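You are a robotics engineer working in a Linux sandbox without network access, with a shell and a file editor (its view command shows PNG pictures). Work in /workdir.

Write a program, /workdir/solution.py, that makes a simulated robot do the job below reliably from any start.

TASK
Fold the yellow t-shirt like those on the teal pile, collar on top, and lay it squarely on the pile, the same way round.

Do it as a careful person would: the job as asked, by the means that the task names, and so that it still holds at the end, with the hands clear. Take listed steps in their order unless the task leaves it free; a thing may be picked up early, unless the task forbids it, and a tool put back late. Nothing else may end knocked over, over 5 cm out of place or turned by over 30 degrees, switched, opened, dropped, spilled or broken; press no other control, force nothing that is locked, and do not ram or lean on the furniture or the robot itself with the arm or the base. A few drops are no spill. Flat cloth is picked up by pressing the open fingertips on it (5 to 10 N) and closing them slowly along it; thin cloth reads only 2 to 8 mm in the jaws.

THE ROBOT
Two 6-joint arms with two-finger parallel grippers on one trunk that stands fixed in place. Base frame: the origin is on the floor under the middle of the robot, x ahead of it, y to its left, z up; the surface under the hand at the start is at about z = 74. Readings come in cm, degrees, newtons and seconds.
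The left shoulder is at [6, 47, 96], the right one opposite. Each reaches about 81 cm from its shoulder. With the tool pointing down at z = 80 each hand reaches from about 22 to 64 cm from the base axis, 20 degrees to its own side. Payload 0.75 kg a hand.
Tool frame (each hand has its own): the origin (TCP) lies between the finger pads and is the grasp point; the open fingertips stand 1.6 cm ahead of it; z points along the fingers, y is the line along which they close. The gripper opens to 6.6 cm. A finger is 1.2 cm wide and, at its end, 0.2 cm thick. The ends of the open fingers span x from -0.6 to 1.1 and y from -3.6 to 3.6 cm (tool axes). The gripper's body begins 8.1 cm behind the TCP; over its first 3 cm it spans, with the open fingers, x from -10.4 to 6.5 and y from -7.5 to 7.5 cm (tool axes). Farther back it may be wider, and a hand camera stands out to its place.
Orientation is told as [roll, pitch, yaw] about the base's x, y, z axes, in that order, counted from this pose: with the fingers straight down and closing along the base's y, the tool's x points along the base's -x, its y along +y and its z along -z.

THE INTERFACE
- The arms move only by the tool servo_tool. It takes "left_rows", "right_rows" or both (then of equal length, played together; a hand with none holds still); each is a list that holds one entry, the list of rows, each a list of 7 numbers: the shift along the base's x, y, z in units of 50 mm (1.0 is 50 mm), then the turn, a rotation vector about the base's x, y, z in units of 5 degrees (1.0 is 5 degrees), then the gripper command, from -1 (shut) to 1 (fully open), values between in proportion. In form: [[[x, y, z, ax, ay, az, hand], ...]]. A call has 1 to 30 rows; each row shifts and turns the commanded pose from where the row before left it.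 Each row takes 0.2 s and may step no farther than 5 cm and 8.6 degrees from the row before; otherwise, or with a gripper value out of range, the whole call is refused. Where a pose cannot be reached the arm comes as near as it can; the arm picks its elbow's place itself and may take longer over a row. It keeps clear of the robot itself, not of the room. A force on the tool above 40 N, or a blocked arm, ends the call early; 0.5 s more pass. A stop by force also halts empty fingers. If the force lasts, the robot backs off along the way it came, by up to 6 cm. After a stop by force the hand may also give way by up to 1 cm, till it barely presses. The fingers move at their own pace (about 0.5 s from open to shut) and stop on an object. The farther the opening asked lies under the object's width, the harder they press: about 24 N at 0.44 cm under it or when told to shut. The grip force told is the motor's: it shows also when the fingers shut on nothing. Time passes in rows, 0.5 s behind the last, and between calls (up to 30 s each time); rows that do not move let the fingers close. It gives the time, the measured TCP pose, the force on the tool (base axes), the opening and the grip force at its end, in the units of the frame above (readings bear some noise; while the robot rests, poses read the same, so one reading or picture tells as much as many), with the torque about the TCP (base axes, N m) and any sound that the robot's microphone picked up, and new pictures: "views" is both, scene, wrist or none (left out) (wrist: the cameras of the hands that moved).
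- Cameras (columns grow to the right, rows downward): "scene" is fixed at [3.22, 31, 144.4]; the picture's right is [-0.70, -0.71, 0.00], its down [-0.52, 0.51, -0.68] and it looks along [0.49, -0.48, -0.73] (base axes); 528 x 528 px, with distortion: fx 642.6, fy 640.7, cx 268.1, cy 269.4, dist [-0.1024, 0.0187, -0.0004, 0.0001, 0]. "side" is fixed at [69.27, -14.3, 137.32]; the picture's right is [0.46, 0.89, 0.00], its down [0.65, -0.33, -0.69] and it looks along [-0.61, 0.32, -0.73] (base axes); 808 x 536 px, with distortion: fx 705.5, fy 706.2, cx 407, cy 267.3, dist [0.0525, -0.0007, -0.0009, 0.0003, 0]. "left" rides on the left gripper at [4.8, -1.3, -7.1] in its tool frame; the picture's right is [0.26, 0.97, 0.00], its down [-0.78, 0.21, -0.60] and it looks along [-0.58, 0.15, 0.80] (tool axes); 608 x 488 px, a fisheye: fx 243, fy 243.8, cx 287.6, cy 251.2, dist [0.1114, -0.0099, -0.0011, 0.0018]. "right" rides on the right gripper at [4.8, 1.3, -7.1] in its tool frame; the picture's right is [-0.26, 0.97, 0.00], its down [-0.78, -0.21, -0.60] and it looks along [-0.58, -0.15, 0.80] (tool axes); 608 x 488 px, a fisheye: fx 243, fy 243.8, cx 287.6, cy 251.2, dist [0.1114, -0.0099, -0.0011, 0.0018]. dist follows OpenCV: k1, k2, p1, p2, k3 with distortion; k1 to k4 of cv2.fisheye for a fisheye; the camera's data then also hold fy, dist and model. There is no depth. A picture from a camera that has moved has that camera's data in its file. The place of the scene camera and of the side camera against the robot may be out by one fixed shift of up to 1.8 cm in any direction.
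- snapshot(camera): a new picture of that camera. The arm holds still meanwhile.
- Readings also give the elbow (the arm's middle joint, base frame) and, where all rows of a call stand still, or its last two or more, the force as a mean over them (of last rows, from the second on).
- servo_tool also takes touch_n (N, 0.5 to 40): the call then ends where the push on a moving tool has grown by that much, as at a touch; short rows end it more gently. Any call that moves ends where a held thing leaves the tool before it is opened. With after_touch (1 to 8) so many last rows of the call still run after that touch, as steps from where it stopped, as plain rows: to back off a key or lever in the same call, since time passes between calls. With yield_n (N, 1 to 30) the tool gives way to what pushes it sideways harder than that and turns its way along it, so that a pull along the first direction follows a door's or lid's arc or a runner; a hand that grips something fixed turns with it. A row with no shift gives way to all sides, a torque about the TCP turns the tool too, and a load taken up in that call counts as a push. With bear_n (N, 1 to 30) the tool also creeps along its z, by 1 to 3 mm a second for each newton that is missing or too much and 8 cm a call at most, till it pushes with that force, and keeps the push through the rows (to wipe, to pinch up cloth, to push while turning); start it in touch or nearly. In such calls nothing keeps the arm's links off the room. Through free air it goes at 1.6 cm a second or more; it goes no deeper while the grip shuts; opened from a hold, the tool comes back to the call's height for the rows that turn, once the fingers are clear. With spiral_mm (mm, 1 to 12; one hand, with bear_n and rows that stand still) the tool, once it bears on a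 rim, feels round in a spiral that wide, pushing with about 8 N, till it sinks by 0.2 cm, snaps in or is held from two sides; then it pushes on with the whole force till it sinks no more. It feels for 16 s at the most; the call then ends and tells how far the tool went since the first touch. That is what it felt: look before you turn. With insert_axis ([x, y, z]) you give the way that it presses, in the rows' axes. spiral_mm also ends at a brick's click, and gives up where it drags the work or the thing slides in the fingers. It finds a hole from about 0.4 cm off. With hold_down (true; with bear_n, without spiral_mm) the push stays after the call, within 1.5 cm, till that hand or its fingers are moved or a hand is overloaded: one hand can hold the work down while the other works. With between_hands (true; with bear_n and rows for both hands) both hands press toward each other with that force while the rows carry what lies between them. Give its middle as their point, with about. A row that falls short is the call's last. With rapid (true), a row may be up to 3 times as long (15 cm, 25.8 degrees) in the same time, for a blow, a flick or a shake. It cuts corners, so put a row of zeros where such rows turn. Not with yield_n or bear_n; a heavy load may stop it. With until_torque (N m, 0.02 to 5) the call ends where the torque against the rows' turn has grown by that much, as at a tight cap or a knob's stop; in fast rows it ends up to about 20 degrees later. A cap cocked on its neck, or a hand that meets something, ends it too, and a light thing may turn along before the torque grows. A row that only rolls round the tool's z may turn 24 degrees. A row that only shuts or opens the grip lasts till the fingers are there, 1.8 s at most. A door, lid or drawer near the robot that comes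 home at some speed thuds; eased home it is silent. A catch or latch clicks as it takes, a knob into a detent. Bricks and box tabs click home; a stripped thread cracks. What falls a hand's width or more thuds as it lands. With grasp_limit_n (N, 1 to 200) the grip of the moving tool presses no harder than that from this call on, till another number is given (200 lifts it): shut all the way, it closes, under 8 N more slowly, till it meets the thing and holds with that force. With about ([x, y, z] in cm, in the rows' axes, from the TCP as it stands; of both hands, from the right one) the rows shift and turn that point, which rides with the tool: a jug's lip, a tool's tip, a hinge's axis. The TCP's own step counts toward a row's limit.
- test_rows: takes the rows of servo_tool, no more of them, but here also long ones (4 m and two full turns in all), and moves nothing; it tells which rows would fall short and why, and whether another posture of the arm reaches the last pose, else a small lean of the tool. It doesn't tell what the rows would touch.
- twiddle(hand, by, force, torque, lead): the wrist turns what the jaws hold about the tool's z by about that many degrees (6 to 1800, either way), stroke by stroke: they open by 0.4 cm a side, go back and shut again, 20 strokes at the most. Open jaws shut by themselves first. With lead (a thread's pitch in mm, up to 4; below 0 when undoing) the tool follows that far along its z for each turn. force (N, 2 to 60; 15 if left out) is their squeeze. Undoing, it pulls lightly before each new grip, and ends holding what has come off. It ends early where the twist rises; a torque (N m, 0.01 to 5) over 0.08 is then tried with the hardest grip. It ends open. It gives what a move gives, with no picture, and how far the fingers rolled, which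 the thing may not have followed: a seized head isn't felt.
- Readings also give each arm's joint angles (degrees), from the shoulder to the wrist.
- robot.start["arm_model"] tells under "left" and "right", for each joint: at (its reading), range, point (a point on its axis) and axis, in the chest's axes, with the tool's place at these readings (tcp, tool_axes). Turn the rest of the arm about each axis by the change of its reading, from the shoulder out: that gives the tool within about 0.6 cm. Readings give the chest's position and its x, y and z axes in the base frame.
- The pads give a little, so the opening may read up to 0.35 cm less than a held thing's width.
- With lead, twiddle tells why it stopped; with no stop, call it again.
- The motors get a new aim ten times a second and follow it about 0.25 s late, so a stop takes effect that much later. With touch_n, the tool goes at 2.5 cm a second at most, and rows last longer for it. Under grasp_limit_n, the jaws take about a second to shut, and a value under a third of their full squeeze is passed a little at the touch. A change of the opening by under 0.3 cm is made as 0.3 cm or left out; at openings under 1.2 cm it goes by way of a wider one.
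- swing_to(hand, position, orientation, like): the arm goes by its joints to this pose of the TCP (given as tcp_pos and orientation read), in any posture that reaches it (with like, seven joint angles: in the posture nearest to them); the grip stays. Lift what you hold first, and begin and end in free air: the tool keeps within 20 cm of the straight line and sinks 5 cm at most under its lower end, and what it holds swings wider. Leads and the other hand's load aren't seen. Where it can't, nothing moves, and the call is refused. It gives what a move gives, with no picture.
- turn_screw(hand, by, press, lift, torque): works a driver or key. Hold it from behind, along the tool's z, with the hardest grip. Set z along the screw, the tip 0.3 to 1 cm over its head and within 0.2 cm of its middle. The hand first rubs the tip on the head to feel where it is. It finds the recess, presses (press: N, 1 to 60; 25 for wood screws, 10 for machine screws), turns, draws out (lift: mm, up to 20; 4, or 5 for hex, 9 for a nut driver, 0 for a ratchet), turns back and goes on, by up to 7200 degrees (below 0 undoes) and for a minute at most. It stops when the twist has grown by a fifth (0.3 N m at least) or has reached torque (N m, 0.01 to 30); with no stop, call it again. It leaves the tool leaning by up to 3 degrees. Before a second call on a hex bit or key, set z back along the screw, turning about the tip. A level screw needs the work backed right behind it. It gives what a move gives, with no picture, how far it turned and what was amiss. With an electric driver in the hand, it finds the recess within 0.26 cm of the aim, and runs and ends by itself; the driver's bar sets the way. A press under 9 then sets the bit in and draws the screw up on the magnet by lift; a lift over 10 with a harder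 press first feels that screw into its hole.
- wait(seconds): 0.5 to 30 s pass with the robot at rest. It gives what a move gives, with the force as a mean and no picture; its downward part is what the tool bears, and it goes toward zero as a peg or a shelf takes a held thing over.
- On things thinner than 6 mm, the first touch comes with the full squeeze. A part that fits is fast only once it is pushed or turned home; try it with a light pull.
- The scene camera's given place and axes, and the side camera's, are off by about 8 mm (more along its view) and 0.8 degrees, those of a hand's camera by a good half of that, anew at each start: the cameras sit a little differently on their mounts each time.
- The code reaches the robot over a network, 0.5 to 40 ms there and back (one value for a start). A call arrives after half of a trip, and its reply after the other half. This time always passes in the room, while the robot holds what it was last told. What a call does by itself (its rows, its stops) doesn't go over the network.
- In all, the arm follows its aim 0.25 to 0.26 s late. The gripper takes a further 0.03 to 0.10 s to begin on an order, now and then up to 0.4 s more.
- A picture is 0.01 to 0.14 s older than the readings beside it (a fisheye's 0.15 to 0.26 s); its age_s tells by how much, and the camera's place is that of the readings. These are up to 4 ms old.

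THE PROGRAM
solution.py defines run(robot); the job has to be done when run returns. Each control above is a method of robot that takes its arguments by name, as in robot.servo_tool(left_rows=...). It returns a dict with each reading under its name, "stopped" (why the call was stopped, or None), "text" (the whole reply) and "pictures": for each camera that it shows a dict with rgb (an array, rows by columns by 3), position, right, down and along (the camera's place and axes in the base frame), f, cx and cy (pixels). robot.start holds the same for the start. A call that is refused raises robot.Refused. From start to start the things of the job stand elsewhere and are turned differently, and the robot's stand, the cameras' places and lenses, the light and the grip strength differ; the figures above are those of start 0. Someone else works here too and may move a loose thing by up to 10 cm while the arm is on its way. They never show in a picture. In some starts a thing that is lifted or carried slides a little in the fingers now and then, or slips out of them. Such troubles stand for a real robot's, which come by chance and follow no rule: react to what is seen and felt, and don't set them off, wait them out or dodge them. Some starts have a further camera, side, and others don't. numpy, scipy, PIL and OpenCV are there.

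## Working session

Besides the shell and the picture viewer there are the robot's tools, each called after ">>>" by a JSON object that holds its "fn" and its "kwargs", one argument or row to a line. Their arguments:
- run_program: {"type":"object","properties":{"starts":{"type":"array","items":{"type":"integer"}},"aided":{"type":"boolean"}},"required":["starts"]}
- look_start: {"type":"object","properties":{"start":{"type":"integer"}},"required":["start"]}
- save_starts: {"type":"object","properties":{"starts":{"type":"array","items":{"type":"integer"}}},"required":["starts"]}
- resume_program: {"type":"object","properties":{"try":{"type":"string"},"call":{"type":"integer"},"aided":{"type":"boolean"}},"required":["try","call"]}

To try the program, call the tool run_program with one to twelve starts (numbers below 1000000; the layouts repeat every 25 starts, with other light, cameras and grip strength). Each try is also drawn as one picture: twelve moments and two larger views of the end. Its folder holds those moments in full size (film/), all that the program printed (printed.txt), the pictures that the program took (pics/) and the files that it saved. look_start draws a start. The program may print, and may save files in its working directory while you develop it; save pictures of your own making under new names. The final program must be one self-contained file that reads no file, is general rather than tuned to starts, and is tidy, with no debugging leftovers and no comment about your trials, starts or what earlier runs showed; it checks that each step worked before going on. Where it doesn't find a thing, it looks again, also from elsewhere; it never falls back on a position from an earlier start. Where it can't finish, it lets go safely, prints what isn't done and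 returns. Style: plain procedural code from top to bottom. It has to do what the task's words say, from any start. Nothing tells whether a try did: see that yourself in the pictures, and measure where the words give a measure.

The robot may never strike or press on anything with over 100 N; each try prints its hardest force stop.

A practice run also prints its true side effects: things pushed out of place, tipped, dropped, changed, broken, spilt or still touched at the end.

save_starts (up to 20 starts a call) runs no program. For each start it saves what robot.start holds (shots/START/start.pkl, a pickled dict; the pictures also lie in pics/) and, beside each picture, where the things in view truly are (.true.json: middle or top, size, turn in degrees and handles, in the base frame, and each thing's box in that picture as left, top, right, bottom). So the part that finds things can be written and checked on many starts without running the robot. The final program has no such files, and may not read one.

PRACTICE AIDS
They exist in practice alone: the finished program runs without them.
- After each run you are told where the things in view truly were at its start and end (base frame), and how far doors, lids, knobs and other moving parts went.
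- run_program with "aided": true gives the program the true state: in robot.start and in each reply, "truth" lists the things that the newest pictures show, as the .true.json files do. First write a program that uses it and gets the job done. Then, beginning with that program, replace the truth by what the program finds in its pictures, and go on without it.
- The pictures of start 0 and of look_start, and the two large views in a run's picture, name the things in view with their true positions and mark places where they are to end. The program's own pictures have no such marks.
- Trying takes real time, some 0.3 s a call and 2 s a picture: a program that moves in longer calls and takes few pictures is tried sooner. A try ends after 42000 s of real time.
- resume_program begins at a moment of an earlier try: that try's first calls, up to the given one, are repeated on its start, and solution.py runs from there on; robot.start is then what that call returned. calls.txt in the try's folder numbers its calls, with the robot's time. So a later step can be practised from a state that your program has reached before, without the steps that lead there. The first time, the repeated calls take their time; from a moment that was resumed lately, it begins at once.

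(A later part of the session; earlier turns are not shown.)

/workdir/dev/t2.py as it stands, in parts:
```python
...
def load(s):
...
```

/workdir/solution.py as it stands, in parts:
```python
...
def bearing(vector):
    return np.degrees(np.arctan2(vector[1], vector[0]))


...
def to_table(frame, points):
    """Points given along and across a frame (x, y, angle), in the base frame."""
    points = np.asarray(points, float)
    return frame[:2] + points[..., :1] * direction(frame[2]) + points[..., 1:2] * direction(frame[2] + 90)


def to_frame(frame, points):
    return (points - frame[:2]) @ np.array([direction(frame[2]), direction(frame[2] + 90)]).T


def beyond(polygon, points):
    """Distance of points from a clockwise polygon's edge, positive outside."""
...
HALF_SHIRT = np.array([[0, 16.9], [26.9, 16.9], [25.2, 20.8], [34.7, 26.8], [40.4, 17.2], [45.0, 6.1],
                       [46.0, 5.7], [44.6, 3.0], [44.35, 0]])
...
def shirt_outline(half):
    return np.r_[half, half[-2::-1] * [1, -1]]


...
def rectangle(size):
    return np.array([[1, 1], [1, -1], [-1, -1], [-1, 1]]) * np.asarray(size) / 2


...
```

View /tmp/m.png

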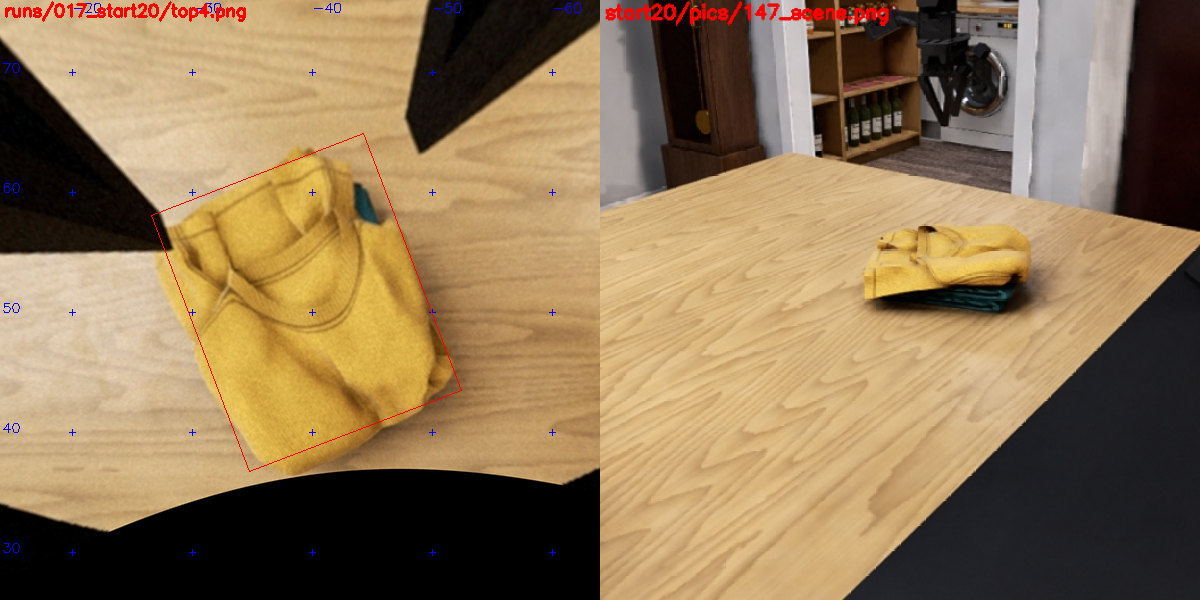

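```bash
cd /workdir && cat > dev/t14.py <<'EOF'
import sys, pickle, os, json
exec(open('/workdir/solution.py').read())
piles=pickle.load(open('dev/piles.pkl','rb'))
first=True
out={}
for s in range(25):
    a=None
    for cam in ('scene','side','right','left'):
        try: t=json.load(open(f'/workdir/shots/{s}/pics/000_{cam}.true.json'))['things']
        except FileNotFoundError: continue
        for b in t:
            if 'yellow' in b['name']: a=b
    if first: print(a); first=False
    c=np.array(a['own_corners'])[:,:2]; neck=np.array(a['neck'][:2])
    hem=(c[0]+c[1])/2; ang=bearing(neck-hem); f=np.r_[hem,ang]
    p=np.array(piles.get(s) if isinstance(piles,dict) else piles[s]) if s!=2 else np.array([39.9,-40.4,-19])
    O=to_table(f,shirt_outline(HALF_SHIRT))
    gap=beyond(rectangle([22.9,18.9]),to_frame(p,O)).min()
    land=to_table(f,[31.4,2.2]); out[s]=(f,p)
    print(s,f.round(1),'rcorner',to_table(f,[0,-16.9]).round(1),'land',round(np.linalg.norm(land-[6,-47]),1),'pile',p.round(1),'gap',round(gap,1))
pickle.dump(out,open('dev/layouts.pkl','wb'))
EOF
python3 dev/t14.py
```

```text
{'name': 'yellow t-shirt', 'centre': [42.2, 4.2, 74.2], 'corners': [[53.6, 29.5, 74.3], [19.0, 20.7, 74.2], [19.1, -12.6, 74.2], [53.8, -21.0, 74.3]], 'top_z': 74.8, 'own_corners': [[19.1, -12.6, 74.2], [19.0, 20.7, 74.2], [53.6, 29.5, 74.3], [53.8, -21.0, 74.3]], 'lies_open': 1.0, 'neck': [62.5, 4.3, 74.2], 'box': [-5, -60, 354, 277]}
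0 [19.   4.   0.3] rcorner [ 19.1 -12.8] land 69.5 pile [ 37.1 -42.4   2. ] gap 11.5
1 [19.5 11.8 -3.8] rcorner [18.4 -5.1] land 74.1 pile [ 49.2 -30.9   4. ] gap 3.9
2 [19.2  6.5 -3.6] rcorner [ 18.1 -10.4] land 69.8 pile [ 39.9 -40.4 -19. ] gap 11.5
3 [19.5  1.7 -1.1] rcorner [ 19.2 -15.1] land 67.5 pile [ 42.5 -36.6  -1. ] gap 1.6
4 [19.   6.  -0.5] rcorner [ 18.8 -10.9] land 70.6 pile [ 35.4 -31.5  -9. ] gap 6.0
5 [19.2  1.5  0.3] rcorner [ 19.2 -15.3] land 67.7 pile [ 38.2 -38.4   2. ] gap 5.9
6 [20.4  6.3  0.5] rcorner [ 20.5 -10.6] land 72.1 pile [ 50.3 -36.5 -14. ] gap 7.6
7 [19.8  3.8 -4.7] rcorner [ 18.5 -13. ] land 67.8 pile [ 38.7 -39.4   9. ] gap 4.5
8 [19.6  6.5  4.8] rcorner [ 21.  -10.3] land 73.5 pile [ 43.1 -33.2  -7. ] gap 7.9
9 [20.   5.8 -5.5] rcorner [ 18.3 -11. ] land 69.0 pile [ 46.7 -40.4  29. ] gap 2.4
10 [19.4 -1.3  0.3] rcorner [ 19.4 -18.2] land 65.6 pile [ 29.7 -39.9   2. ] gap 8.9
11 [20.3  5.9  2. ] rcorner [ 20.9 -11. ] land 72.4 pile [ 39.9 -30.  -10. ] gap 4.3
12 [21.   7.2  3.3] rcorner [22.  -9.7] land 74.3 pile [ 49.  -35.8 -15. ] gap 10.3
13 [21.6  8.4 -1.6] rcorner [21.2 -8.5] land 73.7 pile [ 36.3 -34.7 -19. ] gap 11.4
14 [18.4 -1.7  1.4] rcorner [ 18.8 -18.6] land 65.1 pile [ 40.8 -47.   17. ] gap 8.4
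15 [19.  -1.7  3.4] rcorner [ 20.  -18.6] land 66.2 pile [ 36.6 -46.7 -20. ] gap 15.9
16 [22.8  5.6 -0.3] rcorner [ 22.7 -11.3] land 72.8 pile [ 41.7 -33.2 -20. ] gap 6.9
17 [19.  -4.7  3. ] rcorner [ 19.9 -21.6] land 63.9 pile [ 44.9 -43.3 -26. ] gap 7.3
18 [22.  11.8 -7.3] rcorner [19.9 -5. ] land 74.1 pile [ 46.6 -31.8 -18. ] gap 4.5
19 [20.1 11.   6.3] rcorner [21.9 -5.8] land 77.9 pile [ 35.7 -31.8  35. ] gap 13.1
20 [20.4  4.7 -0.6] rcorner [ 20.2 -12.1] land 70.5 pile [ 50.8 -39.5  21. ] gap 5.1
21 [20.9  7.  -6.5] rcorner [19.  -9.7] land 70.2 pile [ 35.8 -42.1  10. ] gap 10.0
22 [19.6  6.7 -5.2] rcorner [ 18.  -10.1] land 69.6 pile [ 38.7 -39.8  13. ] gap 6.3
23 [18.3  2.2 -0.7] rcorner [ 18.1 -14.6] land 67.2 pile [ 41.4 -46.9 -13. ] gap 14.4
24 [19.8  7.   0.9] rcorner [20.  -9.8] land 72.5 pile [ 35.1 -33.6 -28. ] gap 12.5
```

```bash
cd /workdir && grep -h "TEXT" runs/0{19,20,21,22}*/log.txt | sed -E 's/^ +TEXT [0-9]+ [0-9]+ //; s/[0-9.]+/N/g' | cut -c1-230 | sort | uniq -c | sort -rn | head -14; grep -h -B1 -A1 "left the tool" runs/021*/log.txt | cut -c1-200 | head -12; grep -h HELD runs/021*/log.txt | tr '\n' ' ' | sed "s/HELD//g; s/'//g" | cut -c1-1800
```

```text
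     81 None stops so far: N
     44 None left hand out of reach, approached as far as the arm can: row N (row N: the arm would meet the other arm; short by N cm and N degrees) / stops so far: N
     37 None left hand out of reach, approached as far as the arm can: row N (row N: the arm would meet the other arm; short by N cm and N degrees) / right hand out of reach, approached as far as the arm can: row N (row N: the arm would m
     23 stopped in row N (left hand): the arm was blocked (arm near the other arm); the commanded pose is now the measured one left hand out of reach, approached as far as the arm can: row N (row N: the arm would meet the other arm; short
     14 None right hand out of reach, approached as far as the arm can: row N (row N: the arm would meet the other arm; short by N cm and N degrees) / stops so far: N
     12 None stops so far: N, the hardest at N N
     10 stopped in row N (left hand): the arm was blocked (hand on the other arm); the commanded pose is now the measured one left hand out of reach, approached as far as the arm can: row N (row N: the arm would meet the other arm; short 
     10 None the right wrist leant on something, up to N N / stops so far: N
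      6 None left hand out of reach, approached as far as the arm can: row N (row N: the arm would meet the other arm; short by N cm and N degrees)
      4 stopped in row N (left hand): the arm was blocked (hand on the other arm); the commanded pose is now the measured one right hand out of reach, approached as far as the arm can: row N (row N: the arm would meet the other arm; short
      3 stopped in row N (left hand): the force on the tool passed its limit at N N (the readings are from after the stop); the commanded pose is now the measured one stops so far: N, the hardest at N N / stopped in row N (left hand): the
      2 stopped in row N (right hand): the arm was blocked (hand on the other arm); the commanded pose is now the measured one stops so far: N / stopped in row N (right hand): the arm was blocked (hand on the other arm); the commanded pos
      2 stopped in row N (left hand): the arm was blocked (hand on the other arm); the commanded pose is now the measured one the right wrist leant on something, up to N N / stops so far: N / stopped in row N (left hand): the arm was bloc
      2 None the right wrist leant on something, up to N N
HELD False {'left': 0.0, 'right': 0.18}
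   TEXT 82 2 stopped in row 1 (left hand): the held thing left the tool; the commanded pose is now the measured one stopped in row 1 (left hand): the held thing left the tool; the commanded pose is no
#82 t=99.0 real=1170 l [ 58.9   8.   75.9 -52.   35.    0.    0. ] d=[0. 0. 0.] F=[0.9, -0.7, -0.2] o=0.0 g=22.8 
 True {right: 0.3, left: 0.18}  False {left: 0.44, right: 0.0}  True {left: 0.33, right: 0.18}  False {left: 0.22, right: 0.0}  True {left: 0.48, right: 0.18}  True {right: 0.34, left: 0.15}  False {left: 0.42, right: 0.04}  False {left: 0.42, right: 0.0}  False {left: 0.0, right: 0.0}  False {left: 0.0, right: 0.0}  True {right: 0.26, left: 0.22}  True {left: 0.45, right: 0.1}  False {left: 0.0, right: 0.13}  False {left: 0.0, right: 0.26}  False {left: 0.0, right: 0.38}  False {left: 0.0, right: 0.29}  True {right: 0.41, left: 0.3}  False {left: 0.41, right: 0.0}  True {left: 0.33, right: 0.18}  False {left: 0.0, right: 0.15}  True {left: 0.33, right: 0.33}  True {right: 0.44, left: 0.16}  False {left: 0.37, right: 0.0}  False {left: 0.41, right: 0.0}  True {left: 0.46, right: 0.21}  True {left: 0.23, right: 0.3}  True {right: 0.32, left: 0.21}  False {left: 0.23, right: 0.0}  True {left: 0.23, right: 0.19}  False {left: 0.0, right: 0.21}  True {left: 0.17, right: 0.23}  True {right: 0.43, left: 0.23}  False {left: 0.39, right: 0.0}  True {left: 0.47, right: 0.2}  True {left: 0.43, right: 0.43}  True {right: 0.18, left: 0.14}  False {left: 0.46, right: 0.0}  True {left: 0.35, right: 0.25}  False {left: 0.0, right: 0.18}  True {left: 0.44, right: 0.25} 
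```

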